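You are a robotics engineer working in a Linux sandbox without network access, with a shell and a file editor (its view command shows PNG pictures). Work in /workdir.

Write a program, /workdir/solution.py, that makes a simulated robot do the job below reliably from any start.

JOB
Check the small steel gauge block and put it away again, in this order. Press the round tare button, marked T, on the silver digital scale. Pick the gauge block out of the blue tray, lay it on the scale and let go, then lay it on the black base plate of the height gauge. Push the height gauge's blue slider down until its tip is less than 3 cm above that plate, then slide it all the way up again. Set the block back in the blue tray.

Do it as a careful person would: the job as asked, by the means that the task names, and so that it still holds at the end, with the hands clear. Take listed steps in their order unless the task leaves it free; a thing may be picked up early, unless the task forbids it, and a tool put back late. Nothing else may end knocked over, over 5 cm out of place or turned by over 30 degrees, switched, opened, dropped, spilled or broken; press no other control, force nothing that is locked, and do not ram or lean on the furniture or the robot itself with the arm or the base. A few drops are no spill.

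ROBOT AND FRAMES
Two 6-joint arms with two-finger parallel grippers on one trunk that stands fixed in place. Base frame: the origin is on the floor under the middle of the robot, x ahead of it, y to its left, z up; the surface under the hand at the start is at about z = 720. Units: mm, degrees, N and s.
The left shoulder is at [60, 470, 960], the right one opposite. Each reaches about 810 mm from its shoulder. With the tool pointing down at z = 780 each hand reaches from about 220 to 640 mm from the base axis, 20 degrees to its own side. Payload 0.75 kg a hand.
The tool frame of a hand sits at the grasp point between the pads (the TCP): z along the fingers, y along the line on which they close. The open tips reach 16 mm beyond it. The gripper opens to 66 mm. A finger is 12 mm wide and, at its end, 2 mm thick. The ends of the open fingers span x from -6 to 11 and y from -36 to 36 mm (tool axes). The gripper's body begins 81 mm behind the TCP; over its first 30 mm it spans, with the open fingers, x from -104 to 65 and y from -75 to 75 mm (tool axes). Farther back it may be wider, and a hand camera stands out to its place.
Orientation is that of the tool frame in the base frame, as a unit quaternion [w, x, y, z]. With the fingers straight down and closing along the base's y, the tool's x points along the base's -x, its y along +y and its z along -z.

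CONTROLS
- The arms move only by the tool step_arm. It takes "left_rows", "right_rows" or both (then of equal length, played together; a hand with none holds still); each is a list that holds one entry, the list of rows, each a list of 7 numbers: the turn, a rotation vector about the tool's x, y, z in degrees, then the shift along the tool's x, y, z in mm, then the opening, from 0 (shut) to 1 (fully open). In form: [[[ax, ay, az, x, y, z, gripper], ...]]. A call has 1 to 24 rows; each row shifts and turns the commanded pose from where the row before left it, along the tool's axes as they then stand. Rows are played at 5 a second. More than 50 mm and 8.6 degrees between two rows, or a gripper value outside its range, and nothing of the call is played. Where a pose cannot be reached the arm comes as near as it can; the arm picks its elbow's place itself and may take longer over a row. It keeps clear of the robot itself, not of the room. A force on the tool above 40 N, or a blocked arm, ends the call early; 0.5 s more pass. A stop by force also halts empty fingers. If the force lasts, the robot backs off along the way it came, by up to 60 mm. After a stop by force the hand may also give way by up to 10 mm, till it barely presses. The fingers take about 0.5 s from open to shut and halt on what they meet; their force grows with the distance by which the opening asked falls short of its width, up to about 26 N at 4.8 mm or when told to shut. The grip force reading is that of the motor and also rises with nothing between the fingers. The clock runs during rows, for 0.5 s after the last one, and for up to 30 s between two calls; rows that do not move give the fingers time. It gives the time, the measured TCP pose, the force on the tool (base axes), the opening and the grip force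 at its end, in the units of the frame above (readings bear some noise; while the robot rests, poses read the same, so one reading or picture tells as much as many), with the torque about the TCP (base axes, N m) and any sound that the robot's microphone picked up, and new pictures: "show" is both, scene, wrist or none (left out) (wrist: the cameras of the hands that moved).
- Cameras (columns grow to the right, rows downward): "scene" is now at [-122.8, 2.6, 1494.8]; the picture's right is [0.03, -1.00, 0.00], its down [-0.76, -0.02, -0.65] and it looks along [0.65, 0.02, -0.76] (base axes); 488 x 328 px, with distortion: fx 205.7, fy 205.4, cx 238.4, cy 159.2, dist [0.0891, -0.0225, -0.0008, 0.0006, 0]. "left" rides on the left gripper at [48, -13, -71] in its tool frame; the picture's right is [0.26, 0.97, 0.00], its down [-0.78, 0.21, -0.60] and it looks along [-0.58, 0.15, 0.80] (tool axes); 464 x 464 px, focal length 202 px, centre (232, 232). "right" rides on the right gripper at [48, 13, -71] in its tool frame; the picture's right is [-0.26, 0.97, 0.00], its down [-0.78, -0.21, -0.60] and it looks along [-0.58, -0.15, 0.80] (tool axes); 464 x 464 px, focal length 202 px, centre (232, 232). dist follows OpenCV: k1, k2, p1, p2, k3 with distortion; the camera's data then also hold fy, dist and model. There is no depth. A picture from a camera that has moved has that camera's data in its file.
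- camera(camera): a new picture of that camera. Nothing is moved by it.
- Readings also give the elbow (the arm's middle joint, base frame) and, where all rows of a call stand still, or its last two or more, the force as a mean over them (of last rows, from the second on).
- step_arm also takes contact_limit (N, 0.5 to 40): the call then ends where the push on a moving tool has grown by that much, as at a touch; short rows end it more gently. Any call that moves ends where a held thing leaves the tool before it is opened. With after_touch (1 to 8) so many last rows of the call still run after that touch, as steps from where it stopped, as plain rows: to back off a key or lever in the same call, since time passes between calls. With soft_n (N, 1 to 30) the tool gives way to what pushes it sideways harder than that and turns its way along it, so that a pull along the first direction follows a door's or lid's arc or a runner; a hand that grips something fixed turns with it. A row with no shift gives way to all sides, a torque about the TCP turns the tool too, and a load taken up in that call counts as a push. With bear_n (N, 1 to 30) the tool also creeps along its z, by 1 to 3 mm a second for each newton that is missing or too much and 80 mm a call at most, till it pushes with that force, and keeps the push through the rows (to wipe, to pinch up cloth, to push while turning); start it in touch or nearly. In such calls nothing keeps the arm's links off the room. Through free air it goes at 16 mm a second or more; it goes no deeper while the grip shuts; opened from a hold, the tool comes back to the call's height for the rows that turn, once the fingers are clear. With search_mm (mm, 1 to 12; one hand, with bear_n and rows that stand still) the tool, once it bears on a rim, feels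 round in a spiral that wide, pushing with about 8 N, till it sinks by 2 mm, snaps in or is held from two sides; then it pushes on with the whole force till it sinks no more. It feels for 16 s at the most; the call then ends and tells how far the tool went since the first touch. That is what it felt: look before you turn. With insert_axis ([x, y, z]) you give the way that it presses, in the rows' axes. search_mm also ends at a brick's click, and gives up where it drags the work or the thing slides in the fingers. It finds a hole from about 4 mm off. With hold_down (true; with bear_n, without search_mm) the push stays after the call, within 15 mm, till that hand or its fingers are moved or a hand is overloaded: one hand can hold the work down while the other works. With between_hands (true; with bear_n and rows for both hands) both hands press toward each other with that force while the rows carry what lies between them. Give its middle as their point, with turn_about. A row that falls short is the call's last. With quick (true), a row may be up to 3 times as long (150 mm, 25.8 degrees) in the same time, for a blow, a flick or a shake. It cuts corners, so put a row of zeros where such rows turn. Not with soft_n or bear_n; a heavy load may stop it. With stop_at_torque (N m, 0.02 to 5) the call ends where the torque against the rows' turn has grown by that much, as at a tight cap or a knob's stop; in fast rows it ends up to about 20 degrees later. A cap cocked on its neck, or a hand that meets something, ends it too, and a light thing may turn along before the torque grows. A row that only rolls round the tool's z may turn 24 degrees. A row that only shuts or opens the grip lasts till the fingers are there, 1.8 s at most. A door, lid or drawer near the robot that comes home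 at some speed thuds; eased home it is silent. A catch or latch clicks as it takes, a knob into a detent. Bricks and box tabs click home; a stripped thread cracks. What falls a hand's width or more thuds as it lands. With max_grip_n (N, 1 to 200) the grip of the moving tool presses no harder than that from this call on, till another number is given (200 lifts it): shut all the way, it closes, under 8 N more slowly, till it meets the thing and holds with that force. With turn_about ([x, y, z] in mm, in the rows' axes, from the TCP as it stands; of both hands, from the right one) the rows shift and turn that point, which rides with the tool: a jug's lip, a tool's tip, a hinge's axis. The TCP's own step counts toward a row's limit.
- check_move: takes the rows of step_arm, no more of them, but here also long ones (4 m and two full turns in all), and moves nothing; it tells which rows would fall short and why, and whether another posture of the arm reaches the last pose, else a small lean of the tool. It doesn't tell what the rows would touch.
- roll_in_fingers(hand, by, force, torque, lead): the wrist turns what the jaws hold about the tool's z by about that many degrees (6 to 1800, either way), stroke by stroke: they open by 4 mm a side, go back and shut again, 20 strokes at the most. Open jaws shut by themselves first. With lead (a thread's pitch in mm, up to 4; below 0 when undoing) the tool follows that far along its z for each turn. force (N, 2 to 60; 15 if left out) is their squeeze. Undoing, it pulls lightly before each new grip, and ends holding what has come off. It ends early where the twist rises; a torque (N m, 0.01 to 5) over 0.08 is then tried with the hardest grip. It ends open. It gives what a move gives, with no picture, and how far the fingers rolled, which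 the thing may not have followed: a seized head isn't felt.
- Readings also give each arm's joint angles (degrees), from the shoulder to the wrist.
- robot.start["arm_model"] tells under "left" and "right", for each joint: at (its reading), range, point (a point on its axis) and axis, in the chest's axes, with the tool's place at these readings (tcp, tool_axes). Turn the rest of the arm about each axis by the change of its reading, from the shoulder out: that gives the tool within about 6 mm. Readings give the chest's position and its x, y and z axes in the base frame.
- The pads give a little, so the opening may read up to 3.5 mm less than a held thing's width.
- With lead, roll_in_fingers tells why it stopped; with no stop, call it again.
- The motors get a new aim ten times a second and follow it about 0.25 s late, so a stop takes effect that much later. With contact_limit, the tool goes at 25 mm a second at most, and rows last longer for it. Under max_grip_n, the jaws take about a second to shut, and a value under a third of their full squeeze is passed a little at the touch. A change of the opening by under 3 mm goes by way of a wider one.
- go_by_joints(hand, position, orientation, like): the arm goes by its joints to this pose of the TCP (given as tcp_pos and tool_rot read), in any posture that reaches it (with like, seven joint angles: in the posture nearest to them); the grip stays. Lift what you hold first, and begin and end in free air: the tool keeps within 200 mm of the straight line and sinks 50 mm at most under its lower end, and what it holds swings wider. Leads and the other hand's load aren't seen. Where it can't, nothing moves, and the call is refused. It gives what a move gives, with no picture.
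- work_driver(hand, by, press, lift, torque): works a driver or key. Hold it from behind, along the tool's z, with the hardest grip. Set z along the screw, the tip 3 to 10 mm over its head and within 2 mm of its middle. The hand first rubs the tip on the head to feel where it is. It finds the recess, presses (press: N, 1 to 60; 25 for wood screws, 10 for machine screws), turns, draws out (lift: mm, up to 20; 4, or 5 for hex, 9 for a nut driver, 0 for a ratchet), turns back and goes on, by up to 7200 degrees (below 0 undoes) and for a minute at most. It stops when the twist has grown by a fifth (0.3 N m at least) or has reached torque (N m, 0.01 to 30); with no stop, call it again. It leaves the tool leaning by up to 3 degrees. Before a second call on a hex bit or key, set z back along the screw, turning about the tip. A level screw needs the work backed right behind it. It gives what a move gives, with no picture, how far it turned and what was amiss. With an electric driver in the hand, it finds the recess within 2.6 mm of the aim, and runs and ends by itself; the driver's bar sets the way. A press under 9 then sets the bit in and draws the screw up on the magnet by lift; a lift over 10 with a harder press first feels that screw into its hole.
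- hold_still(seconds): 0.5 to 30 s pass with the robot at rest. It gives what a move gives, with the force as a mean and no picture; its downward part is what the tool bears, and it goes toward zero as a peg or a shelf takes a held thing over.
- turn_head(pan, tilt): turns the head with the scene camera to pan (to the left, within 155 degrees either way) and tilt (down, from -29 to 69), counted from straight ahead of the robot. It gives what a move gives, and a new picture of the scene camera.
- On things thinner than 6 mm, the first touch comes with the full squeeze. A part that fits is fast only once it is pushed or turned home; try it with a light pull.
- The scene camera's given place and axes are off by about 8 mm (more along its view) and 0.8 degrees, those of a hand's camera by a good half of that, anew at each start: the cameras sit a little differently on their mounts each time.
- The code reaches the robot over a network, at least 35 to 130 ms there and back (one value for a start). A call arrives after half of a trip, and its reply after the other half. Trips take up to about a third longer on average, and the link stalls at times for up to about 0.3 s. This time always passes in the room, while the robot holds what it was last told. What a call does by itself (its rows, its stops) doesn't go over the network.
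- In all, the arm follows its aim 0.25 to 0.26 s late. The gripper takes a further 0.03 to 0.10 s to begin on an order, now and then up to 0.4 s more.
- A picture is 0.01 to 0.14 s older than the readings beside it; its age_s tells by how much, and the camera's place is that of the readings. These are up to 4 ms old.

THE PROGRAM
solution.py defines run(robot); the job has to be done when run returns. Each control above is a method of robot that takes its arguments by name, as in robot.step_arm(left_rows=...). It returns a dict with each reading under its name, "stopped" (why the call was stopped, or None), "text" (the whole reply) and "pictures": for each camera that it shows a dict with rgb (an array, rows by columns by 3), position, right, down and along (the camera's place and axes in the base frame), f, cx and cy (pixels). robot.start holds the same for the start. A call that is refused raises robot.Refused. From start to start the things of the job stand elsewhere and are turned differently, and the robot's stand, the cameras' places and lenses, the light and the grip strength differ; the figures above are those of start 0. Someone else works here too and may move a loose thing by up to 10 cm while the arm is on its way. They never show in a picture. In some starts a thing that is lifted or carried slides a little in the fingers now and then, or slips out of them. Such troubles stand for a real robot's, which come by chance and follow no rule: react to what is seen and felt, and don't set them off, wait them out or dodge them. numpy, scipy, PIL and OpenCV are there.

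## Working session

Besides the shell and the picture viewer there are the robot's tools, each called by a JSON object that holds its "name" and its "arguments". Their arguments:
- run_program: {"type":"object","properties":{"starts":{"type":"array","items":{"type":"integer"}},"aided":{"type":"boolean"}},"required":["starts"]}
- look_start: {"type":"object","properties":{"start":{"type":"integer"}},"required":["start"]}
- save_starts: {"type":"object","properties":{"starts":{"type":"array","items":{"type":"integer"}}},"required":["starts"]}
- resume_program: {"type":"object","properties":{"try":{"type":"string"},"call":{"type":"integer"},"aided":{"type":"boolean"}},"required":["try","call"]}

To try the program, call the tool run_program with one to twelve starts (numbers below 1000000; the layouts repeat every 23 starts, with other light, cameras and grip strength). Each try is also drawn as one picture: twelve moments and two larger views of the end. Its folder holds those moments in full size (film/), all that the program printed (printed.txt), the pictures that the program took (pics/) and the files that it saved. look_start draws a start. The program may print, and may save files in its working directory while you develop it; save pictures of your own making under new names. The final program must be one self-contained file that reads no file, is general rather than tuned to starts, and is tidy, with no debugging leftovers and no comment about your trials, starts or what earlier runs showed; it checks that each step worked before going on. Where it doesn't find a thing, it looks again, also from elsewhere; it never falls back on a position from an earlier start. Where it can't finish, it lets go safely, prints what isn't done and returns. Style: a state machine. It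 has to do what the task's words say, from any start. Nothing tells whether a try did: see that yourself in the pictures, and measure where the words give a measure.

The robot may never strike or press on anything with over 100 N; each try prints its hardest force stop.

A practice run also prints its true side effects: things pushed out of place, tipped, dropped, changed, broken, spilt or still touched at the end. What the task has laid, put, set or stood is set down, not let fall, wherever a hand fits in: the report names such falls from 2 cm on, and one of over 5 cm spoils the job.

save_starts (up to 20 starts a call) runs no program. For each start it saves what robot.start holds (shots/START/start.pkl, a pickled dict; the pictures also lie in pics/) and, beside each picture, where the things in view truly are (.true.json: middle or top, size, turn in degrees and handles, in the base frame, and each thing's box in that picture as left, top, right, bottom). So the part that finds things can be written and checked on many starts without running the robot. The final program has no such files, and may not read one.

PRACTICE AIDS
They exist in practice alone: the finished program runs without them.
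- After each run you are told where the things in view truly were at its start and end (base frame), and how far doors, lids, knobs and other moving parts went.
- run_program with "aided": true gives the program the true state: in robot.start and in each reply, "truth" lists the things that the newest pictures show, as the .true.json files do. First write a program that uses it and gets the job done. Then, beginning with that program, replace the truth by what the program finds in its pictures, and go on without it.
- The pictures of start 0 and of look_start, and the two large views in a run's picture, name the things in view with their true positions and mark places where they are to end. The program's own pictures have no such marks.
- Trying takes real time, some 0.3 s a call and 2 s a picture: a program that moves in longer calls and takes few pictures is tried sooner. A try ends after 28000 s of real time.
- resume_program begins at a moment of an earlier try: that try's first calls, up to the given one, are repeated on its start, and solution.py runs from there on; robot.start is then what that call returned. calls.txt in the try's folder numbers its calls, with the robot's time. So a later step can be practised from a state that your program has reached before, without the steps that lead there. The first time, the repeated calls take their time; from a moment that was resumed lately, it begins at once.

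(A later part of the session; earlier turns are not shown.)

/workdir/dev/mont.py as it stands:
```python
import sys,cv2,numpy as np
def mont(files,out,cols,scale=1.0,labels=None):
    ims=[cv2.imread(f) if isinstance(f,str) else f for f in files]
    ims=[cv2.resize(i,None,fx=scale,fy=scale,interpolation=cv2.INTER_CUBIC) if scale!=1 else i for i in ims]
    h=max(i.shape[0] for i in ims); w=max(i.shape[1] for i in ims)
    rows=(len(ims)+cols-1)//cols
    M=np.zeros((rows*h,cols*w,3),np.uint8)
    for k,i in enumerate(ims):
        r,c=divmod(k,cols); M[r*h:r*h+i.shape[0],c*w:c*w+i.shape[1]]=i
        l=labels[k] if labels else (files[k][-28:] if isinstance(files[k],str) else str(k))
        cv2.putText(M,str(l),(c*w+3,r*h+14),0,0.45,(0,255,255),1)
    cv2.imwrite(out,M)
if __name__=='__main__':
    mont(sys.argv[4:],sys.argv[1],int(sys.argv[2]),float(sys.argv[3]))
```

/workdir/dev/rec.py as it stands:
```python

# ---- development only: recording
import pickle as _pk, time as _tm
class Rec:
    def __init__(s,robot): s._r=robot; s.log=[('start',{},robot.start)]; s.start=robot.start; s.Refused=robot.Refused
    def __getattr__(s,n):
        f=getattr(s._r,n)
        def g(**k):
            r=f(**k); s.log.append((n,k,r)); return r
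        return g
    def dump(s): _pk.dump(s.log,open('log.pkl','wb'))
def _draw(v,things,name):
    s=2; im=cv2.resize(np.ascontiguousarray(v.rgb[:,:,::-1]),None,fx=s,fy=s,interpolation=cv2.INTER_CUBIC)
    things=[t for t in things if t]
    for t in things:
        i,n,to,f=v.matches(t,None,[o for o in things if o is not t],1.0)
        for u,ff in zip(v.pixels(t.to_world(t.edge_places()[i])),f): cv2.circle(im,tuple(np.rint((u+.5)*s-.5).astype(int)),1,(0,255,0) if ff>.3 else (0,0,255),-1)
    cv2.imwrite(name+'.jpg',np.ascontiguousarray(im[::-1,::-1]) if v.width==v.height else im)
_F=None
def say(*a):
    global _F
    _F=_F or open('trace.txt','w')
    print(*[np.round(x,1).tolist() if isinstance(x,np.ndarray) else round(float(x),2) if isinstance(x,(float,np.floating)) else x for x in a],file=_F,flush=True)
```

```bash
cd /workdir; sed -n '/== slide_down/,$p' runs/006_start14/trace.txt | cut -c1-125 | tr -d '[],' | grep -v ' 0 [0-9. -]* miss  F' | head -90; ls runs/006_start14/*.jpg | tr '\n' ' ' | sed 's/runs.006_start14.//g'
```

```text
== slide_down 4 call 121
  plan_fork right np.int64(40) 70 -90 0.6s
   #122 r 219.6 12 480.0 -107.4 959.5 miss 0.5 2.4 2.5 F 10.0 13.8 -4.3 w 66.1 
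  30sv OK gauge 0.6 0.6 616.4 -68.8 720.0 309.78 0.0 lv 0.5 -0.6 7.1  1.6s
  31sl OK gauge 0.59 0.59 615.8 -68.8 720.0 309.78 0.52 lv 0.4 -0.6 6.6  1.1s
   #125 r 225.4 4 549.1 -135.4 944.7 miss -3.1 -2.2 12.1 F -12.1 -13.2 3.7 w 50.2 
   #126 r 226.3 1 552.3 -132.0 932.5 miss 0.1 1.2 -0.1 F -12.0 -12.8 2.8 w 50.2 
  32sl OK gauge 0.48 0.46 618.1 -64.2 720.0 309.59 -1.64 lv 0.4 -0.6 6.6  1.1s
   #128 r 229.2 1 576.6 -132.6 927.2 miss 0.2 -0.1 0.6 F -13.1 -14.2 2.9 w 50.2 
  33sl FAIL lv 0.4 -0.6 6.6  1.2s
!! the slider did not show
== recover 4 call 129
   #131 r 234.3 5 525.2 -120.9 931.1 miss 3.4 1.4 -16.8 F 12.9 14.7 -6.3 w 50.2 
   #132 r 235.5 2 521.3 -123.8 949.8 miss -0.5 -1.5 1.9 F 11.6 14.5 -5.6 w 50.2 
== slide_down 4 call 132
  plan_fork right np.int64(40) 70 -90 0.8s
   #133 r 237.2 1 488.8 -116.3 958.8 miss -0.8 0.2 0.1 F 11.7 14.4 -5.9 w 50.2 
  34sv OK gauge 0.56 0.58 615.0 -69.3 720.0 310.39 -1.64 lv 0.4 0.3 9.8  1.2s
  35sl OK gauge 0.57 0.58 614.9 -69.4 720.0 310.29 -0.17 lv 0.3 -0.0 7.6  1.2s
   #137 r 244.1 3 550.0 -134.8 948.7 miss -1.9 -0.5 15.5 F -12.6 -12.5 2.8 w 50.0 
   #138 r 245.0 1 552.6 -133.6 934.2 miss 0.7 0.7 1.0 F -12.4 -13.1 3.0 w 50.0 
  36sl FAIL lv 0.3 -0.0 7.6  1.2s
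!! the slider did not show
== recover 4 call 139
   #141 r 250.3 6 500.8 -123.3 938.2 miss 2.9 0.4 -16.2 F 11.1 13.4 -6.3 w 50.0 
   #142 r 251.5 2 496.4 -123.9 954.6 miss -1.5 -0.2 0.2 F 10.6 13.9 -5.9 w 50.0 
== slide_down 4 call 142
  plan_fork right np.int64(40) 70 -90 0.6s
   #143 r 253.1 1 487.6 -123.0 957.7 miss 0.6 0.2 0.5 F 10.3 15.1 -5.4 w 50.0 
  37sv OK gauge 0.6 0.57 616.7 -69.7 720.0 310.33 -0.17 lv 0.2 -0.1 6.6  1.4s
  38sl OK gauge 0.6 0.57 617.0 -69.7 720.0 310.27 0.41 lv 0.3 -0.2 5.7  1.1s
   #147 r 260.1 3 551.7 -134.0 946.7 miss -2.3 0.6 14.0 F -11.4 -12.5 2.7 w 49.8 
   #148 r 261.0 1 554.4 -134.7 932.0 miss 0.4 -0.1 -0.7 F -12.5 -12.9 2.7 w 49.8 
  39sl FAIL lv 0.3 -0.2 5.7  1.2s
!! the slider did not show
== recover 4 call 149
   #151 r 266.3 6 501.7 -123.9 940.2 miss 2.4 1.1 -12.7 F 11.3 13.8 -6.4 w 49.8 
   #152 r 267.4 2 499.7 -125.2 951.8 miss 0.4 -0.2 -1.1 F 11.1 14.8 -6.2 w 49.8 
== slide_down 4 call 152
  plan_fork right np.int64(40) 70 -90 0.8s
   #153 r 269.2 1 488.8 -123.7 957.8 miss -0.3 -0.2 1.2 F 11.0 14.9 -6.3 w 49.8 
  40sv OK gauge 0.59 0.57 617.3 -69.2 720.0 310.06 0.41 lv 0.2 -0.3 5.4  1.4s
  41sl OK gauge 0.59 0.57 617.6 -69.1 720.0 309.78 0.67 lv 0.2 -0.4 4.9  1.2s
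   #157 r 276.5 3 551.3 -135.6 946.1 miss -2.7 -2.1 13.7 F -12.1 -12.8 2.9 w 49.9 
   #158 r 277.4 1 554.5 -133.9 933.2 miss 0.5 -0.4 0.8 F -12.0 -13.1 3.7 w 49.9 
  42sl OK gauge 0.5 0.44 617.9 -63.6 720.0 310.05 -0.39 lv 0.3 -0.7 4.8  1.5s
   #160 r 280.7 1 575.3 -132.1 924.9 miss -1.5 0.1 -0.4 F -13.0 -14.0 3.5 w 49.9 
  43sl OK gauge 0.47 0.4 619.9 -61.2 720.0 309.39 1.25 lv -0.2 -1.0 3.9  1.5s
   #162 r 284.6 4 601.2 -131.9 914.6 miss 1.0 1.6 -0.9 F -14.8 -12.9 3.2 w 49.9 
   #163 r 285.7 2 610.8 -132.9 911.0 miss -0.5 2.6 -0.4 F -15.2 -15.1 3.3 w 49.9 
   #164 r 286.6 1 612.4 -134.9 911.1 miss 1.1 0.6 -0.3 F -4.0 -1.9 2.3 w 49.9 
   #166 r 289.5 3 613.6 -134.9 900.5 miss 2.3 0.6 8.9 F 2.6 4.9 5.6 w 30.2 
   #167 r 290.7 2 612.0 -136.4 891.9 miss 0.7 -0.9 0.3 F 2.0 0.9 4.4 w 30.3 
   #168 r 292.0 3 611.0 -136.6 871.7 miss -0.3 -1.1 -0.2 F 0.5 1.5 6.0 w 30.3 
   #169 r 293.4 3 609.8 -137.5 847.2 miss -1.5 -2.0 -5.0 F -13.2 -13.3 7.7 w 30.3 
   #170 r 294.3 1 610.2 -135.5 848.5 miss -1.1 0.0 -3.7 F -12.6 -15.6 6.1 w 30.2 
   #171 r 295.7 3 611.8 -134.2 837.4 miss 0.5 1.3 4.9 F -10.5 -8.6 7.3 w 30.3 
  44sl OK gauge 0.43 0.39 619.0 -59.1 720.0 309.51 73.62 lv 0.2 -0.2 1.2  1.2s
== slide_up 5 call 173
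   #175 r 302.3 4 610.4 -135.7 834.5 miss -0.1 -2.2 -22.1 F 16.0 14.8 -9.8 w 30.0 
   #176 r 303.6 3 607.5 -136.3 842.9 miss -3.0 -2.8 -13.7 F 20.5 18.1 -17.4 w 31.1 
   #177 r 304.8 2 607.4 -136.0 843.8 miss -3.1 -2.5 -12.8 F 13.8 13.3 -21.0 w 31.3 
   #178 r 305.9 2 607.8 -135.7 846.0 miss -2.7 -2.2 -10.6 F 15.8 14.7 -24.5 w 31.5 
   #179 r 307.1 2 608.2 -135.0 846.8 miss -2.3 -1.5 -9.8 F 7.5 10.4 -26.8 w 31.5 
   #180 r 308.2 2 609.2 -134.1 848.0 miss -1.3 -0.6 -8.6 F 6.3 8.0 -29.8 w 31.5 
   #181 r 309.3 4 609.1 -133.7 850.3 miss -1.4 -0.2 -24.0 F -3.0 -2.1 0.6 w 32.3  stopped in row 3 (right hand): 
!! the right arm was stopped: stopped in row 3 (right hand): the force on the tool passed its limit at 40 N (the readings are
== recover 5 call 181
   #183 r 312.6 5 555.2 -124.3 857.7 miss 1.1 -1.3 -13.9 F 12.9 14.4 -9.4 w 50.2 
   #184 r 313.7 2 554.1 -123.6 871.7 miss 0.0 -0.6 0.1 F 12.8 14.0 -8.2 w 50.2 
== slide_up 5 call 184
  plan_fork right np.int64(40) 70 -90 0.7s
   #185 r 315.6 2 491.7 -111.7 884.6 miss 1.3 -0.4 1.2 F 10.4 14.1 -8.0 w 50.2 
  45sv OK gauge 0.48 0.6 618.5 -69.8 720.0 310.92 73.62 lv 0.3 -3.0 -10.6  1.6s
  46sl OK gauge 0.56 0.6 620.0 -69.6 720.0 310.33 69.87 lv 0.4 -2.1 -5.6  1.2s
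   #189 r 322.8 3 554.7 -133.8 879.2 miss -2.3 0.8 16.0 F -12.1 -12.3 4.1 w 49.7 
   #190 r 323.7 1 556.9 -134.4 864.0 miss -0.1 0.2 0.8 F -11.5 -10.9 5.1 w 49.7 
  47sl OK gauge 0.46 0.4 618.7 -64.0 720.0 309.71 71.08 lv -0.1 -1.7 -4.1  1.2s
   #192 r 326.7 1 576.1 -130.7 854.2 miss -1.1 1.7 0.4 F -13.6 -14.3 3.9 w 49.7 
  48sl OK gauge 0.47 0.36 618.5 -62.2 720.0 309.88 69.81 lv -0.3 -0.9 -1.1  1.1s
   #194 r 330.1 4 599.8 -134.8 844.3 miss 0.4 -0.2 -2.6 F -14.6 -12.6 7.1 w 49.7 
   #195 r 331.3 2 610.3 -136.9 841.9 miss -0.2 -0.3 -0.9 F -15.3 -13.3 6.1 w 49.7 
   #197 r 334.2 3 609.3 -138.5 839.6 miss -1.2 -1.9 -19.9 F 3.7 2.2 -6.7 w 30.0 
   #198 r 335.5 3 609.9 -137.9 846.7 miss -0.6 -1.3 -12.8 F 16.9 15.0 -16.0 w 30.9 
   #199 r 336.7 2 609.1 -138.4 855.1 miss -1.4 -1.8 -4.4 F 17.8 17.2 -17.3 w 31.4 
   #200 r 337.9 3 608.9 -137.8 859.2 miss -1.6 -1.2 -17.0 F -0.7 1.3 -2.7 w 32.7  stopped in row 4 (right hand): 
!! the right arm was stopped: stopped in row 4 (right hand): the force on the tool passed its limit at 40 N (the readings are
== recover 5 call 200
   #202 r 341.2 5 554.0 -128.7 866.7 miss 0.4 -0.9 -13.3 F 12.8 14.4 -8.3 w 49.6 
   #203 r 342.3 2 554.0 -128.4 880.1 miss 0.4 -0.6 0.1 F 12.5 13.8 -7.6 w 49.6 
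01ov.jpg 02ov.jpg 03ov.jpg 04sv.jpg 05tr.jpg 06tr.jpg 07sv.jpg 08tr.jpg 09tr.jpg 10sv.jpg 11tr.jpg 12tr.jpg 13tr.jpg 14sv.jpg 15fb.jpg 16sv.jpg 17fb.jpg 18tr.jpg 19tr.jpg 20sv.jpg 21sv.jpg 22fb.jpg 23sv.jpg 24fb.jpg 25tr.jpg 26tr.jpg 27sv.jpg 28sv.jpg 29fb.jpg 30sv.jpg 31sl.jpg 32sl.jpg 33sl.jpg 34sv.jpg 35sl.jpg 36sl.jpg 37sv.jpg 38sl.jpg 39sl.jpg 40sv.jpg 41sl.jpg 42sl.jpg 43sl.jpg 44sl.jpg 45sv.jpg 46sl.jpg 47sl.jpg 48sl.jpg 49sv.jpg 50sv.jpg 51sl.jpg 52sl.jpg 53sv.jpg 54sl.jpg 55sl.jpg 56sl.jpg 57sv.jpg 58sl.jpg 59sl.jpg 60sl.jpg 61sv.jpg 62sv.jpg 63sl.jpg 64sl.jpg 65sv.jpg 66sl.jpg 67sl.jpg 68sl.jpg 
```

```bash
cd /workdir; python dev/mont.py v/a.png 3 0.66 runs/006_start0/{14sv,16fb,19fb,24fb}.jpg runs/006_start10/{29sl,30sl}.jpg
```

```text
(no output)
```

View /workdir/v/a.png

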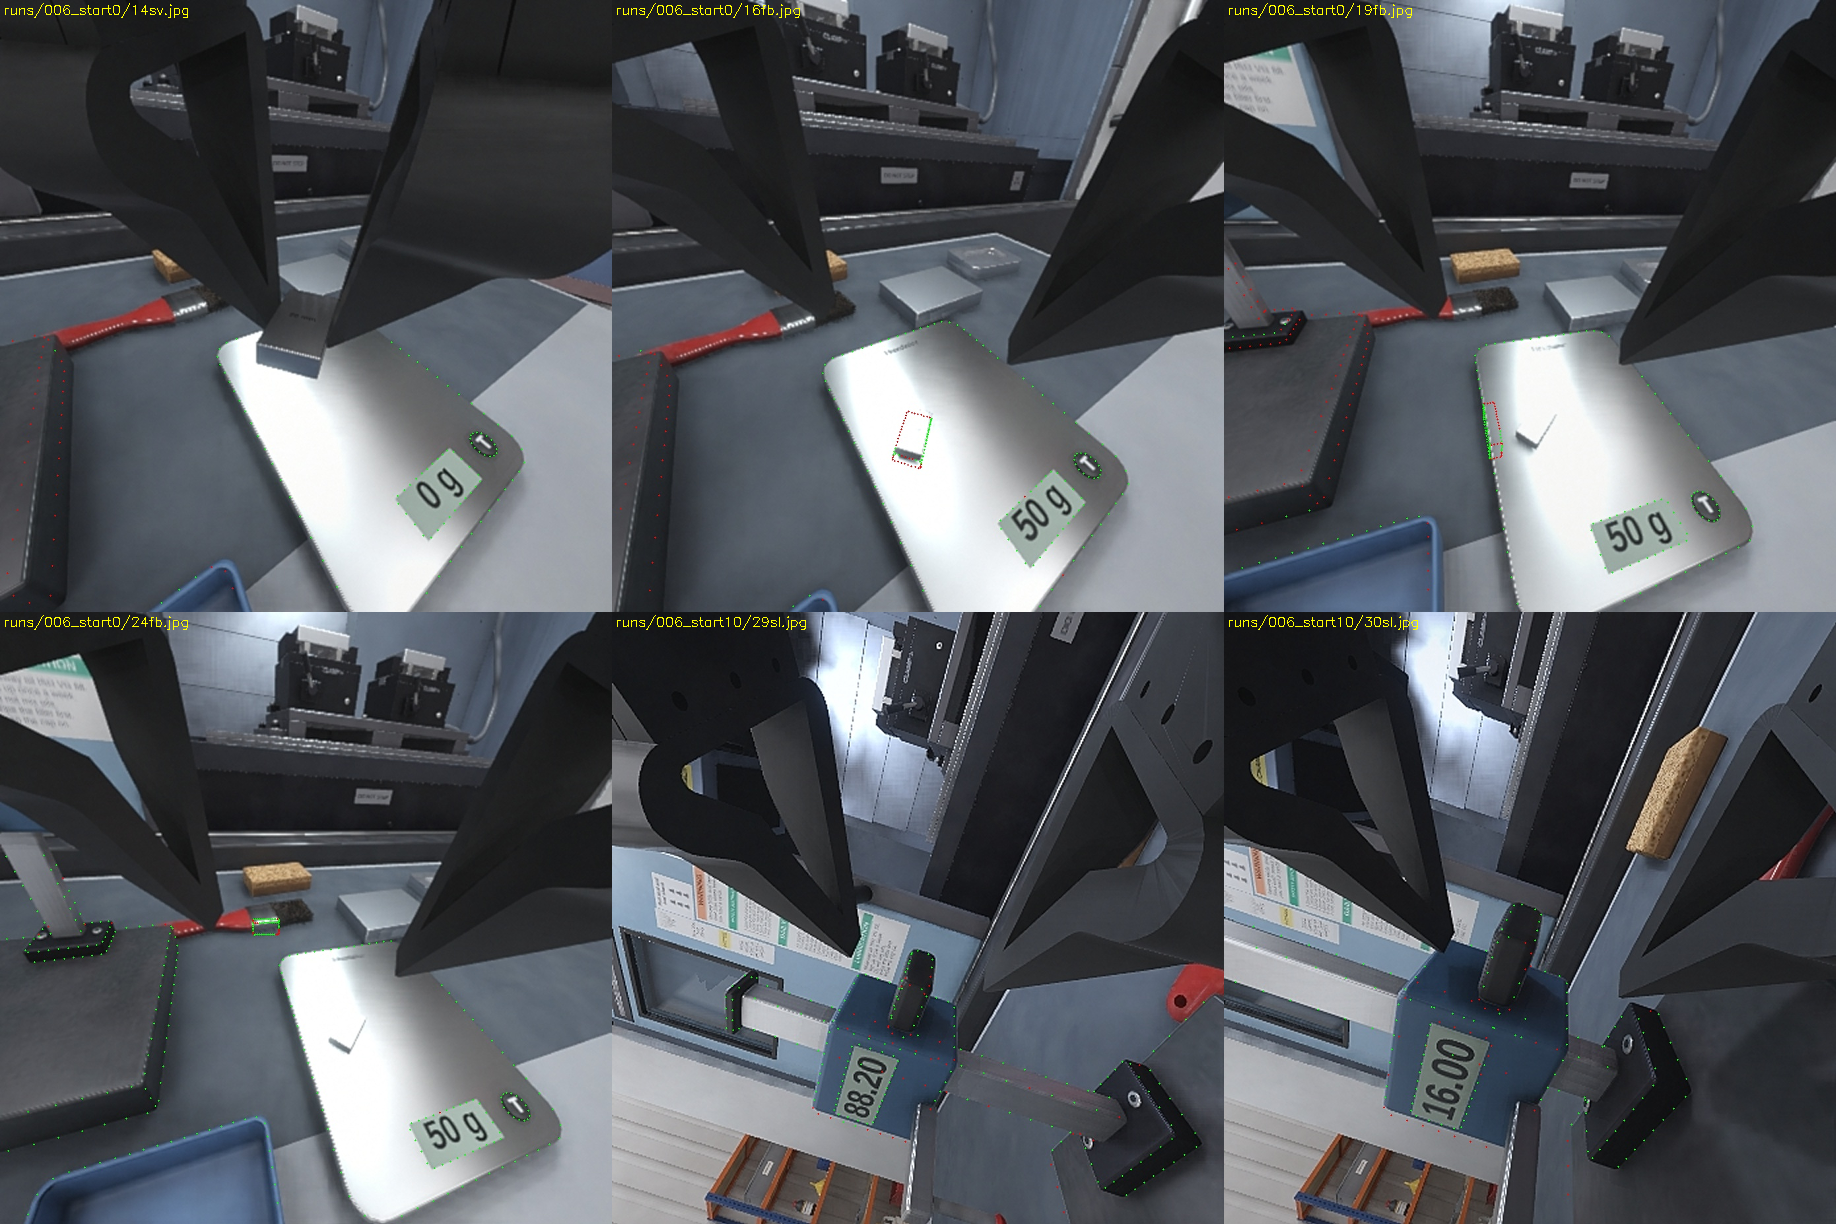

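```bash
cd /workdir; ls; wc -l src/*.py dev/*.py; cat dev/mk.sh; ls runs
```

```text
dev
pics
runs
shots
solution.py
src
start0
v
    89 src/a_head.py
   166 src/b_models.py
   222 src/d_vision.py
    53 src/e_camera.py
    80 src/f_arm.py
   178 src/g_hand.py
   127 src/h_bench.py
   147 src/i_plan.py
   348 src/j_job.py
    40 dev/ba1.py
    32 dev/ba2.py
    38 dev/base0.py
    14 dev/crop.py
    11 dev/data.py
    54 dev/dbg.py
    20 dev/e1.py
    42 dev/e2.py
    64 dev/e3.py
    57 dev/fing1.py
    11 dev/fing2.py
    12 dev/fing3.py
    11 dev/geo.py
    26 dev/lag1.py
    15 dev/lib.py
    14 dev/mont.py
    23 dev/plan1.py
    19 dev/plot.py
    52 dev/pm.py
    23 dev/rec.py
    14 dev/sc1.py
    13 dev/sc2.py
    18 dev/summ.py
     8 dev/t1.py
     6 dev/t2.py
     5 dev/t3.py
  2052 total
cd /workdir
if [ "$1" = final ]; then cat src/*.py > solution.py; else cat src/*.py dev/rec.py dev/dbg.py > solution.py; fi
python -c "exec(open('solution.py').read())"
003_start0
004_start1
004_start10
004_start14
004_start2
004_start20
004_start3
004_start31
004_start36
004_start39
004_start5
004_start6
004_start7
005_start0
005_start1
005_start5
006_start0
006_start10
006_start14
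006_start5
```

```bash
cd /workdir; cat src/a_head.py src/b_models.py
```

```text
"""Tare the scale, weigh and gauge the steel block, and put it back in its tray.

Things are found by fitting wire models of them to the edges in the pictures.  The same fit
tells how the hand really lies to the bench, so the arms' soft joints are made up for at each
look.  Poses are chosen by reach and clearance, and a state machine runs and checks the steps.
"""
import collections
import contextlib
import enum
import functools
import itertools
import math

import cv2
import numpy as np
from scipy.spatial.transform import Rotation

BENCH = 720.0
EX, EY, EZ = np.eye(3)


# ---------------------------------------------------------------- geometry

def turn(vector):
    """Rotation matrix of a rotation vector in degrees."""
    return cv2.Rodrigues(np.radians(np.asarray(vector, float)))[0]


def turn_vector(rot):
    return Rotation.from_matrix(rot).as_rotvec(degrees=True)


def yawed(angle):
    return turn(angle * EZ)


def wrap(angle, period=360.0):
    return (angle + period / 2) % period - period / 2


def nearest_rotation(matrix):
    u, _, v = np.linalg.svd(matrix)
    return u @ v


def norm(vector):
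    return float(np.linalg.norm(vector))


def span(reach, step):
    return np.arange(-int(reach / step), int(reach / step) + 1) * float(step)


def grid(*axes):
    return np.array(list(itertools.product(*axes)), float)


def axes_of(picture):
    return np.array([picture["right"], picture["down"], picture["along"]], float).T


class Pose:
    """Place and turn of a tool."""

    def __init__(self, place, rot):
        self.place = np.array(place, float)
        self.rot = rot

    def to_world(self, local):
        return np.asarray(local) @ self.rot.T + self.place

    def to_local(self, points):
        return (np.asarray(points) - self.place) @ self.rot

    def shifted(self, vector):
        return Pose(self.place + vector, self.rot)

    def raised(self, height):
        return self.shifted(height * EZ)

    def backed(self, distance):
        return self.shifted(-distance * self.rot[:, 2])

    def line_to(self, other, step, degrees=7.0):
        """Evenly spaced poses on the straight way to another one."""
        shift, twist = other.place - self.place, turn_vector(other.rot @ self.rot.T)
        count = max(1, math.ceil(norm(shift) / step), math.ceil(norm(twist) / degrees))
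        return [Pose(self.place + shift * i / count, turn(twist * i / count) @ self.rot) for i in range(1, count + 1)]


# ---------------------------------------------------------------- models of the things

# What sets the inside of an outline off from its outside: weights of (light, blue, green).
ANY, BLUE, DARK, GREEN, PALE = range(5)
CONTRAST = [None, (0, 1, 0), (-0.6, 0, 0), (0, 0, 3), (0.1, -0.7, 0)]
EDGE = np.dtype([("at", "3f4"), ("along", "3f4"), ("out", "3f4"), ("face1", "3f4"), ("face2", "3f4"),
                 ("kind", "i4"), ("flat", "?"), ("slides", "?")])


def edge_points(at, along, out, face1, face2, kind, flat=False):
    edges = np.zeros(len(at), EDGE)
    for name, value in zip(EDGE.names, (at, along, out, face1, face2, kind, flat)):
        edges[name] = value
    return edges


def rounded(centre, u, v, half_u, half_v, radius, step):
    """Points and outward directions round a rectangle with rounded corners."""
    points, outs = [], []
    for a, b, half_a, half_b in ((u, v, half_u, half_v), (v, -u, half_v, half_u),
                                 (-u, -v, half_u, half_v), (-v, u, half_v, half_u)):
        count = round(2 * (half_b - radius) / step)
        for i in range(count):
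            points.append(a * half_a + b * (half_b - radius) * ((2 * i + 1) / count - 1))
            outs.append(a)
        count = round(math.pi / 2 * radius / step)
        for i in range(count):
            angle = (i + 0.5) / count * math.pi / 2
            outs.append(a * math.cos(angle) + b * math.sin(angle))
            points.append(a * (half_a - radius) + b * (half_b - radius) + radius * outs[-1])
    return np.add(centre, points), np.array(outs)


def mark(centre, u, v, half_u, half_v, radius, kind, step):
    """The outline of something printed on a face."""
    at, out = rounded(centre, u, v, half_u, half_v, radius, step)
    face = np.cross(u, v)
    return edge_points(at, np.cross(face, out), out, face, face, kind, True)


def rim(centre, half_x, half_y, radius, kind, step, up=1):
    """The level edge round the top (up 1) or the foot (up -1) of a body."""
    at, out = rounded(centre, EX, EY, half_x, half_y, radius, step)
    return edge_points(at, np.cross(EZ, out), out + up * EZ, out, up * EZ, kind)


def cuboid(centre, half, kind, step):
    parts = [rim(np.add(centre, up * half[2] * EZ), half[0], half[1], 0, kind, step, up) for up in (1, -1)]
    count = round(2 * half[2] / step)
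    for sx, sy in itertools.product((1, -1), repeat=2):
        at = [np.add(centre, np.multiply(half, (sx, sy, (2 * i + 1) / count - 1))) for i in range(count)]
        if at:
            parts.append(edge_points(at, EZ, sx * EX + sy * EY, sx * EX, sy * EY, kind))
    return np.concatenate(parts)


def sliding(edges):
    edges["slides"] = True
    return edges


class Model:
    """Edges, solid boxes (centre, half size, slides) and plain faces (points, surface) of a thing."""

    def __init__(self, edges, boxes, faces=(), symmetry=360):
        self.edges = np.concatenate(edges)
        self.boxes = boxes
        self.faces = faces
        self.symmetry = symmetry


class Thing:
    """A model standing level at a place; travel is how far its sliding part is down."""

    def __init__(self, model, x, y, yaw, z=BENCH, travel=0.0):
        self.model = model
        self.place = np.array([x, y, z], float)
        self.yaw = yaw
        self.travel = travel
        self.score = 0.0
        self.seen = 0.0

    def moved(self, dx=0.0, dy=0.0, dyaw=0.0, dtravel=0.0):
        return Thing(self.model, self.place[0] + dx, self.place[1] + dy, self.yaw + dyaw,
                     self.place[2], self.travel + dtravel)

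    def to_world(self, local):
        return np.asarray(local) @ yawed(self.yaw).T + self.place

    def to_local(self, points):
        return (points - self.place) @ yawed(self.yaw)

    def edge_places(self):
        edges = self.model.edges
        return edges["at"] - np.outer(edges["slides"], self.travel * EZ)

    def boxes(self):
        for centre, half, slides in self.model.boxes:
            yield np.subtract(centre, slides * self.travel * EZ), np.array(half, float)

    def distance(self, points):
        """Distance of each point from the solid parts, below 0 inside."""
        local = self.to_local(points)
        nearest = np.full(local.shape[:-1], np.inf)
        for centre, half in self.boxes():
            gap = np.abs(local - centre) - half
            outside = np.linalg.norm(np.maximum(gap, 0), axis=-1)
            nearest = np.minimum(nearest, outside + np.minimum(gap.max(-1), 0))
        return nearest

    def hides(self, points, eye):
        """Which points have a solid part between them and the eye."""
        start = self.to_local(points)
        way = self.to_local(eye) - start
        way[np.abs(way) < 1e-6] = 1e-6
        hidden = np.zeros(len(points), bool)
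        for centre, half in self.boxes():
            half = np.maximum(half - 1.5, 0.3)
            low, high = (centre - half - start) / way, (centre + half - start) / way
            enter, leave = np.minimum(low, high).max(1), np.maximum(low, high).min(1)
            hidden |= (enter < leave) & (enter < 1) & (enter * np.linalg.norm(way, axis=1) > 4)
        return hidden



TRAY_FLOOR, TRAY_RIM, PAN_TOP, PLATE_TOP = 4.0, 35.0, 18.0, 40.0
BUTTON = np.array([-86.0, -55.3, 21.0])
TAB = np.array([61.5, -49.0, 189.5])
STROKE, TIP_HEIGHT = 90.0, 90.0

TRAY = Model(
    [rim((0, 0, TRAY_RIM), 72.5, 57, 8.5, BLUE, 7), rim((0, 0, 1), 70.8, 55.2, 7.5, BLUE, 9, -1)],
    [((s * 71, 0, 17.5), (1.5, 57.5, 17.5), 0) for s in (1, -1)]
    + [((0, s * 56, 17.5), (72.5, 1.5, 17.5), 0) for s in (1, -1)] + [((0, 0, 2), (72, 57, 2), 0)],
    [(grid((-50, 0, 50), (-38, 38), [25]), "blue plastic")], 180)
SCALE = Model(
    [rim((0, 0, 17.5), 110, 84.8, 20.3, ANY, 11), mark((-86.2, 0, PAN_TOP), EX, EY, 12.1, 30.5, 0, ANY, 6.2),
     mark(BUTTON - 2 * EZ, EX, EY, 9, 9, 9, DARK, 3.5)],
    [((0, 0, 9), (110, 85, 9), 0)],
    [(grid((-48, -10, 30, 70), (-55, 0, 55), [PAN_TOP]), "steel")])
GAUGE = Model(
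    [cuboid((0, 0, 20), (90, 85.3, 20), ANY, 13.1), rim((68, 0, 52), 20, 30, 0, DARK, 8),
     rim((68, 0, PLATE_TOP), 20, 30, 0, DARK, 8, -1), cuboid((67.3, 0, 162), (5.2, 12, 108), ANY, 13)[-68:],
     cuboid((67, 0, 274.5), (9.2, 15.4, 1.8), DARK, 8), sliding(cuboid((62.7, 0, 190.5), (19.6, 33.2, 28), BLUE, 7)),
     sliding(mark((43.1, 0, 196.5), EZ, EY, 10.7, 27.9, 0, PALE, 5)), sliding(cuboid(TAB, (13.3, 14.3, 5.2), ANY, 6))],
    [((0, 0, 20), (90, 85, 20), 0), ((68, 0, 46), (20, 30, 6), 0), ((67.3, 0, 160), (5.2, 12, 116), 0),
     ((62.7, 0, 190.5), (19.6, 33.2, 28), 1), ((22, 0, 168), (22, 5, 5), 1), ((8, 0, 148), (4, 4, 18), 1),
     (TAB, (13.3, 14.3, 5.2), 1)],
    [(grid((-60, -25, 10), (-55, 0, 55), [PLATE_TOP]), "stone")])


def block_model(half):
    centre = half[2] * EZ
    model = Model([cuboid(centre, half, ANY, 2.5)], [(centre, half, 0)], symmetry=180)
    model.half = np.array(half)
    return model


BLOCK = block_model((17.5, 10, 4.5))
BLOCK_LIES = [BLOCK, block_model((17.5, 4.5, 10)), block_model((10, 4.5, 17.5))]
MODELS = {"tray": TRAY, "scale": SCALE, "gauge": GAUGE}
# Where a block can lie on each thing: middle and half size of the whole top, and of the part meant for it.
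TOPS = {"tray": ((0, 0, TRAY_FLOOR), (69, 54)), "scale": ((0, 0, PAN_TOP), (110, 85)),
        "gauge": ((0, 0, PLATE_TOP), (90, 85))}
BEDS = {"tray": TOPS["tray"], "scale": ((18, 0, PAN_TOP), (70, 73)), "gauge": ((-27, 0, PLATE_TOP), (60, 75))}
```

```bash
cd /workdir; cat src/d_vision.py src/e_camera.py
```

```text
# ---------------------------------------------------------------- vision

BINS = 16
DIRECTIONS = [(math.cos(2 * math.pi * i / BINS), math.sin(2 * math.pi * i / BINS)) for i in range(BINS)]


def stroke(cos, sin, half):
    """A line kernel."""
    way = np.rint([half * cos, half * sin]).astype(int)
    return cv2.line(np.zeros((2 * half + 1,) * 2, np.uint8), tuple(half - way), tuple(half + way), 1)


def strength(across, along, kind):
    """How much of an edge of that kind the steps in (light, blue, green) make, from 0 to 1."""
    if kind == ANY:
        across, along = (np.sqrt(a[0] ** 2 + 1.7 * a[1] ** 2 + 4 * a[2] ** 2) for a in (across, along))
    else:
        across, along = (sum(w * c for w, c in zip(CONTRAST[kind], a) if w) for a in (across, along))
    step = np.maximum(across - 0.8 * np.abs(along) - 0.008, 0)
    return step / (step + 0.035)


def ramp(value, zero, one):
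    return np.clip((value - zero) / (one - zero), 0, 1)


class View:
    """A picture with its camera; level holds the turns about x and y and the rise that set it right."""

    def __init__(self, picture, rot, eye, pivot, blind=None):
        rgb = np.asarray(picture["rgb"])
        self.f = float(picture["f"])
        self.centre = np.array([picture["cx"] - 0.5, picture["cy"] - 0.5])
        if "dist" in picture:
            lens = np.array([[self.f, 0, self.centre[0]], [0, picture.get("fy", self.f), self.centre[1]], [0, 0, 1]])
            ideal = lens.copy()
            ideal[1, 1] = self.f
            rgb = cv2.undistort(rgb, lens, np.asarray(picture["dist"], float), None, ideal)
        self.rgb = rgb
        self.height, self.width = rgb.shape[:2]
        red, green, blue = cv2.split(np.log(cv2.GaussianBlur(rgb.astype(np.float32), (0, 0), 0.7) + 12))
        chroma = [cv2.GaussianBlur(c, (0, 0), 0.7) for c in (blue - red, green - (red + blue) / 2)]
        self.channels = [(red + green + blue) / 3] + chroma
        self.gx = np.array([cv2.Sobel(c, cv2.CV_32F, 1, 0, scale=1 / 8) for c in self.channels])
        self.gy = np.array([cv2.Sobel(c, cv2.CV_32F, 0, 1, scale=1 / 8) for c in self.channels])
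        self.clear = np.zeros((self.height, self.width), bool)
        self.clear[3:-3, 3:-3] = True
        if blind is not None:
            self.clear &= ~blind
        self.rot, self.eye, self.pivot = rot, eye, pivot
        self.level = np.zeros(3)
        self.strengths, self.maps = None, {}

    def camera(self, level=None):
        level = self.level if level is None else level
        tip = turn([level[0], level[1], 0])
        return tip @ self.rot, self.pivot + tip @ (self.eye - self.pivot) + level[2] * EZ

    def pixels(self, points, level=None):
        rot, eye = self.camera(level)
        local = (points - eye) @ rot
        return self.f * local[..., :2] / np.maximum(local[..., 2:], 1) + self.centre

    def sample(self, image, pixels):
        col, row = np.rint(np.clip(pixels, 0, [self.width - 1, self.height - 1])).astype(int).T
        return image[row, col].T

    def shows(self, pixels):
        return self.sample(self.clear, pixels)

    def sight(self, thing, shifts, level=None, keep=slice(None)):
        """For each shift of the thing and each edge point: pixel, outward normal, kind, facing."""
        rot, eye = self.camera(level)
        edges = thing.model.edges[keep]
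        into = (yawed(thing.yaw).T @ rot).astype(np.float32)
        at = (thing.edge_places()[keep] @ into + (thing.place - eye) @ rot).astype(np.float32)
        shifts = (shifts @ rot).astype(np.float32)

        def dot(vectors):
            return shifts @ vectors.T + (at * vectors).sum(1)

        along = edges["along"] @ into
        x, y, z = (shifts[:, None, i] + at[:, i] for i in range(3))
        side = np.sign(dot(np.cross(edges["out"] @ into, along)))
        normal_x = side * (along[:, 1] * z - along[:, 2] * y)
        normal_y = side * (along[:, 2] * x - along[:, 0] * z)
        front1, front2 = dot(edges["face1"] @ into) < 0, dot(edges["face2"] @ into) < 0
        kind = np.where(edges["flat"] | (front1 != front2), edges["kind"], ANY)
        zoom = self.f / np.maximum(z, 1)
        centre = self.centre.astype(np.float32)
        return x * zoom + centre[0], y * zoom + centre[1], normal_x, normal_y, kind, (front1 | front2) & (z > 15)

    def strength_maps(self, slack):
        """Edge strength by kind and direction, as found within slack pixels; -1 where blind."""
        if self.strengths is None:
            self.strengths = np.empty((len(CONTRAST), BINS, self.height, self.width), np.float32)
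            for i, (cos, sin) in enumerate(DIRECTIONS):
                across, along = -(cos * self.gx + sin * self.gy), cos * self.gy - sin * self.gx
                smear = stroke(-sin, cos, 2)
                for kind in range(len(CONTRAST)):
                    found = strength(across, along, kind) * self.clear
                    self.strengths[kind, i] = cv2.filter2D(found, -1, smear / smear.sum())
        if slack not in self.maps:
            self.maps[slack] = np.array([[np.where(self.clear, cv2.dilate(found, stroke(*way, slack)), -1)
                                          for found, way in zip(kind, DIRECTIONS)] for kind in self.strengths])
        return self.maps[slack]

    def surfaces(self):
        """How much each pixel looks like each kind of surface, with the room taken as grey."""
        light, blue, green = (c - np.median(c[self.clear]) for c in self.channels)
        plain = ramp(np.hypot(self.gx[0], self.gy[0]), 0.09, 0.04) * ramp(np.abs(blue), 0.28, 0.16)
        return {"blue plastic": ramp(blue, 0.16, 0.28) * ramp(green, -0.045, -0.025),
                "steel": plain * ramp(light, -0.3, 0.1), "stone": plain * ramp(light, 0.7, 0.35)}

    def likeness(self, thing, shifts=np.zeros((1, 3))):
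        """How far the thing's plain faces look as they should, at each shift."""
        result = np.ones(len(shifts))
        for points, surface in thing.model.faces:
            pixels = self.pixels(thing.to_world(points) + shifts[:, None])
            shown = self.shows(pixels)
            result *= (self.sample(self.surfaces[surface], pixels) * shown).sum(1) / np.maximum(shown.sum(1), 3)
        return result

    def rate(self, thing, shifts, level, slack):
        """Mean edge strength of the thing at each shift, lowered where little of it is in sight."""
        keep = slice(None, None, 1 + len(thing.model.edges) // 130)
        col, row, normal_x, normal_y, kind, facing = self.sight(thing, shifts, level, keep)
        direction = np.rint(np.arctan2(normal_y, normal_x) * (BINS / 2 / math.pi)).astype(np.int32) % BINS
        col = np.clip(col + 0.5, 0, self.width - 1).astype(np.int32)
        row = np.clip(row + 0.5, 0, self.height - 1).astype(np.int32)
        found = self.strength_maps(slack).ravel()[((kind * BINS + direction) * self.height + row) * self.width + col]
        facing &= found >= 0
        return (found * facing).sum(1) / (facing.sum(1) + 0.08 * facing.shape[1])

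    def search(self, guess, shifts, turns, levels, slack, count, by_surface=False):
        """The likeliest few (thing, level) among these shifts and turns of a guess and these levels."""
        tries = list(itertools.product(turns, levels))
        rates = np.array([self.rate(guess.moved(dyaw=angle), shifts, level, slack) for angle, level in tries])
        if by_surface:
            rates *= np.array([self.likeness(guess.moved(dyaw=angle), shifts) for angle, _ in tries])
        apart = 0.1 * np.ptp(guess.model.edges["at"][:, :2], axis=0).max()
        found = []
        while len(found) < count and rates.max() > 0:
            i, j = np.unravel_index(rates.argmax(), rates.shape)
            angle, level = tries[i]
            found.append((guess.moved(shifts[j, 0], shifts[j, 1], angle), level))
            alike = [abs(wrap(a - angle, guess.model.symmetry)) < 15 and norm(lv - level) < 0.1 for a, lv in tries]
            rates[np.ix_(alike, np.linalg.norm(shifts - shifts[j], axis=1) < apart)] = 0
        return found

    def edges_near(self, pixels, normals, kinds, reach):
        """For each point the strongest edge within reach along its normal, and its strength."""
        steps = span(reach + 1, 0.5)
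        tangents = normals[:, ::-1] * [-1, 1]
        line = pixels[:, None] + steps[None, :, None] * normals[:, None]
        lines = [(line + aside * tangents[:, None]).astype(np.float32) for aside in (-1.5, 0, 1.5)]
        gx, gy = (np.array([sum(cv2.remap(c, at, None, cv2.INTER_LINEAR) for at in lines) / 3 for c in slope])
                  for slope in (self.gx, self.gy))
        across, along = -(normals[:, :1] * gx + normals[:, 1:] * gy), normals[:, :1] * gy - normals[:, 1:] * gx
        found = self.shows(line).astype(float)
        for kind in set(kinds):
            found[kinds == kind] *= strength(across[:, kinds == kind], along[:, kinds == kind], kind)
        left, mid, right = found[:, :-2], found[:, 1:-1], found[:, 2:]
        peak = mid * (mid >= left) * (mid >= right)
        best = (np.arange(len(pixels)), (peak * np.exp(-0.5 * (steps[1:-1] / reach) ** 2)).argmax(1))
        finer = 0.25 * (right - left)[best] / np.maximum((2 * mid - left - right)[best], 1e-6)
        return pixels + (steps[1:-1][best[1]] + np.clip(finer, -0.25, 0.25))[:, None] * normals, peak[best]

    def matches(self, thing, level, others, reach):
        """The thing's edge points in sight: index, normal, matching pixel, strength."""
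        col, row, normal_x, normal_y, kind, facing = (a[0] for a in self.sight(thing, np.zeros((1, 3)), level))
        pixels, normals = np.stack([col, row], 1), np.stack([normal_x, normal_y], 1)
        index = np.flatnonzero(facing & self.shows(pixels))
        for other in [thing] + others:
            index = index[~other.hides(thing.to_world(thing.edge_places()[index]), self.camera(level)[1])]
        normals = normals[index] / np.maximum(np.linalg.norm(normals[index], axis=1, keepdims=True), 1e-9)
        if not len(index):
            return index, normals, normals, np.zeros(0)
        return (index, normals) + self.edges_near(pixels[index], normals, kind[index], reach)

    def fit(self, guesses, spreads, level, level_spread, reaches, others=()):
        """Fit things (x, y, yaw, travel) and the level together; returns both, with scores."""
        spread = np.concatenate([level_spread, *spreads]) + 1e-3
        change = np.r_[level - self.level, np.zeros(4 * len(guesses))]

        def moved(change):
            return [g.moved(*change[3 + 4 * i:7 + 4 * i]) for i, g in enumerate(guesses)], self.level + change[:3]

        def match_all(reach):
            things, level = moved(change)
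            return [self.matches(t, level, [o for o in things if o is not t] + list(others), reach) for t in things]

        for reach in reaches:
            found = match_all(reach)

            def misses(change):
                things, level = moved(change)
                return np.concatenate([((self.pixels(t.to_world(t.edge_places()[index]), level) - to) * normals).sum(1)
                                       for t, (index, normals, to, _) in zip(things, found)])

            miss = misses(change)
            slopes = np.array([(misses(change + 0.01 * e) - miss) / 0.01 for e in np.eye(len(change))]).T
            step = robust_step(miss, slopes, np.concatenate([f[3] for f in found]), reach, change, spread)
            change = change + step
        things, level = moved(change)
        for thing, (index, _, _, found) in zip(things, match_all(1.0)):
            thing.seen = len(index) / len(thing.model.edges)
            thing.score = found.sum() / (len(index) + 0.04 * len(thing.model.edges))
        return things, level


def robust_step(miss, slopes, trust, reach, change, spread):
    """A least-squares step that discounts stray edges and is held back by the prior spreads."""
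    step = np.zeros(len(change))
    for width in (0.8, 0.5, 0.35, 0.35):
        weight = 0.5 * trust / (1 + ((miss + slopes @ step) / (width * reach + 0.2)) ** 2) ** 2 / max(1, reach / 3)
        normal = slopes.T @ (slopes * weight[:, None]) + np.diag(spread ** -2.0)
        step = -np.linalg.solve(normal, slopes.T @ (weight * miss) + change / spread ** 2)
    return step



# ---------------------------------------------------------------- the hand cameras

def finger_outline(width, eye):
    """The outline of both fingers as a hand camera sees it, in the tool frame."""
    parts = []
    for side in (1, -1):
        corners = np.array([(-16.1, 4.2, -30), (-0.5, 0, 16), (10, 0, 16), (15.5, 15.7, -15)])
        corners = (corners + (width / 2 + 0.15) * EY) * (1, side, 1)
        for start, end, count in zip(corners, corners[1:], (16, 5, 12)):
            at = start + np.outer((np.arange(count) + 0.5) / count, end - start)
            parts.append(edge_points(at, (end - start) / norm(end - start), at - corners.mean(0),
                                     eye - at, eye - at, DARK, True))
    return Model(parts, [])


class Mount:
    """Where a camera sits on its hand, in the tool frame."""

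    FINGER_HULLS = ([(-1, -1, 17), (11, -1, 17), (11, 3, 17), (-26, 4, -55), (-26, 30, -55), (19, 22, -28), (19, 3, -28)],
                    [(19, 3, -24), (19, 28, -24), (26, 3, -42), (26, 32, -42), (-26, 4, -55), (-26, 32, -55),
                     (-26, 4, -80), (-26, 32, -80), (22, 4, -78), (22, 32, -78)])

    def __init__(self, picture, pose):
        self.rot = nearest_rotation(pose.rot.T @ axes_of(picture))
        self.eye = pose.to_local(picture["position"])
        self.given = self.rot, self.eye, self.eye
        self.score = 0.0

    def measure(self, picture, width):
        """Take the camera's turn and place from the open fingers, if this picture shows them best."""
        view = View(picture, *self.given)
        guess = Thing(finger_outline(width, view.eye), 0, 0, 0, 0)
        shifts = grid(span(12, 1.5), span(12, 1.5), [0])
        tries = view.search(guess, shifts, [0], grid([0], [0], span(12, 3)), 3, 8)
        fits = [view.fit([g], [(6, 6, 0.4, 0)], level, (0.4, 0.4, 6), (5, 3, 2, 1.5, 1.5)) for g, level in tries]
        (fingers,), level = max(fits, key=lambda fit: fit[0][0].score, default=([guess], None))
        if fingers.score > max(self.score, 0.4):
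            rot, eye = view.camera(level)
            self.rot, self.eye, self.score = yawed(-fingers.yaw) @ rot, fingers.to_local(eye), fingers.score

    def blind(self, picture, width, laden):
        """The pixels that the fingers and their load cover."""
        hulls = [(np.array(hull) + width / 2 * EY) * (1, side, 1) for hull in self.FINGER_HULLS for side in (1, -1)]
        if laden:
            hulls.append(PAD + grid((-22, 22), (-width / 2 - 2, width / 2 + 2), (-14, 14)))
        mask = np.zeros(np.shape(picture["rgb"])[:2], np.uint8)
        for hull in hulls:
            local = (hull - self.eye) @ self.rot
            pixels = picture["f"] * local[:, :2] / np.maximum(local[:, 2:], 2) + (picture["cx"], picture["cy"])
            cv2.fillConvexPoly(mask, cv2.convexHull(pixels.astype(np.int32)), 1)
        return cv2.dilate(mask, np.ones((5, 5))) > 0
```

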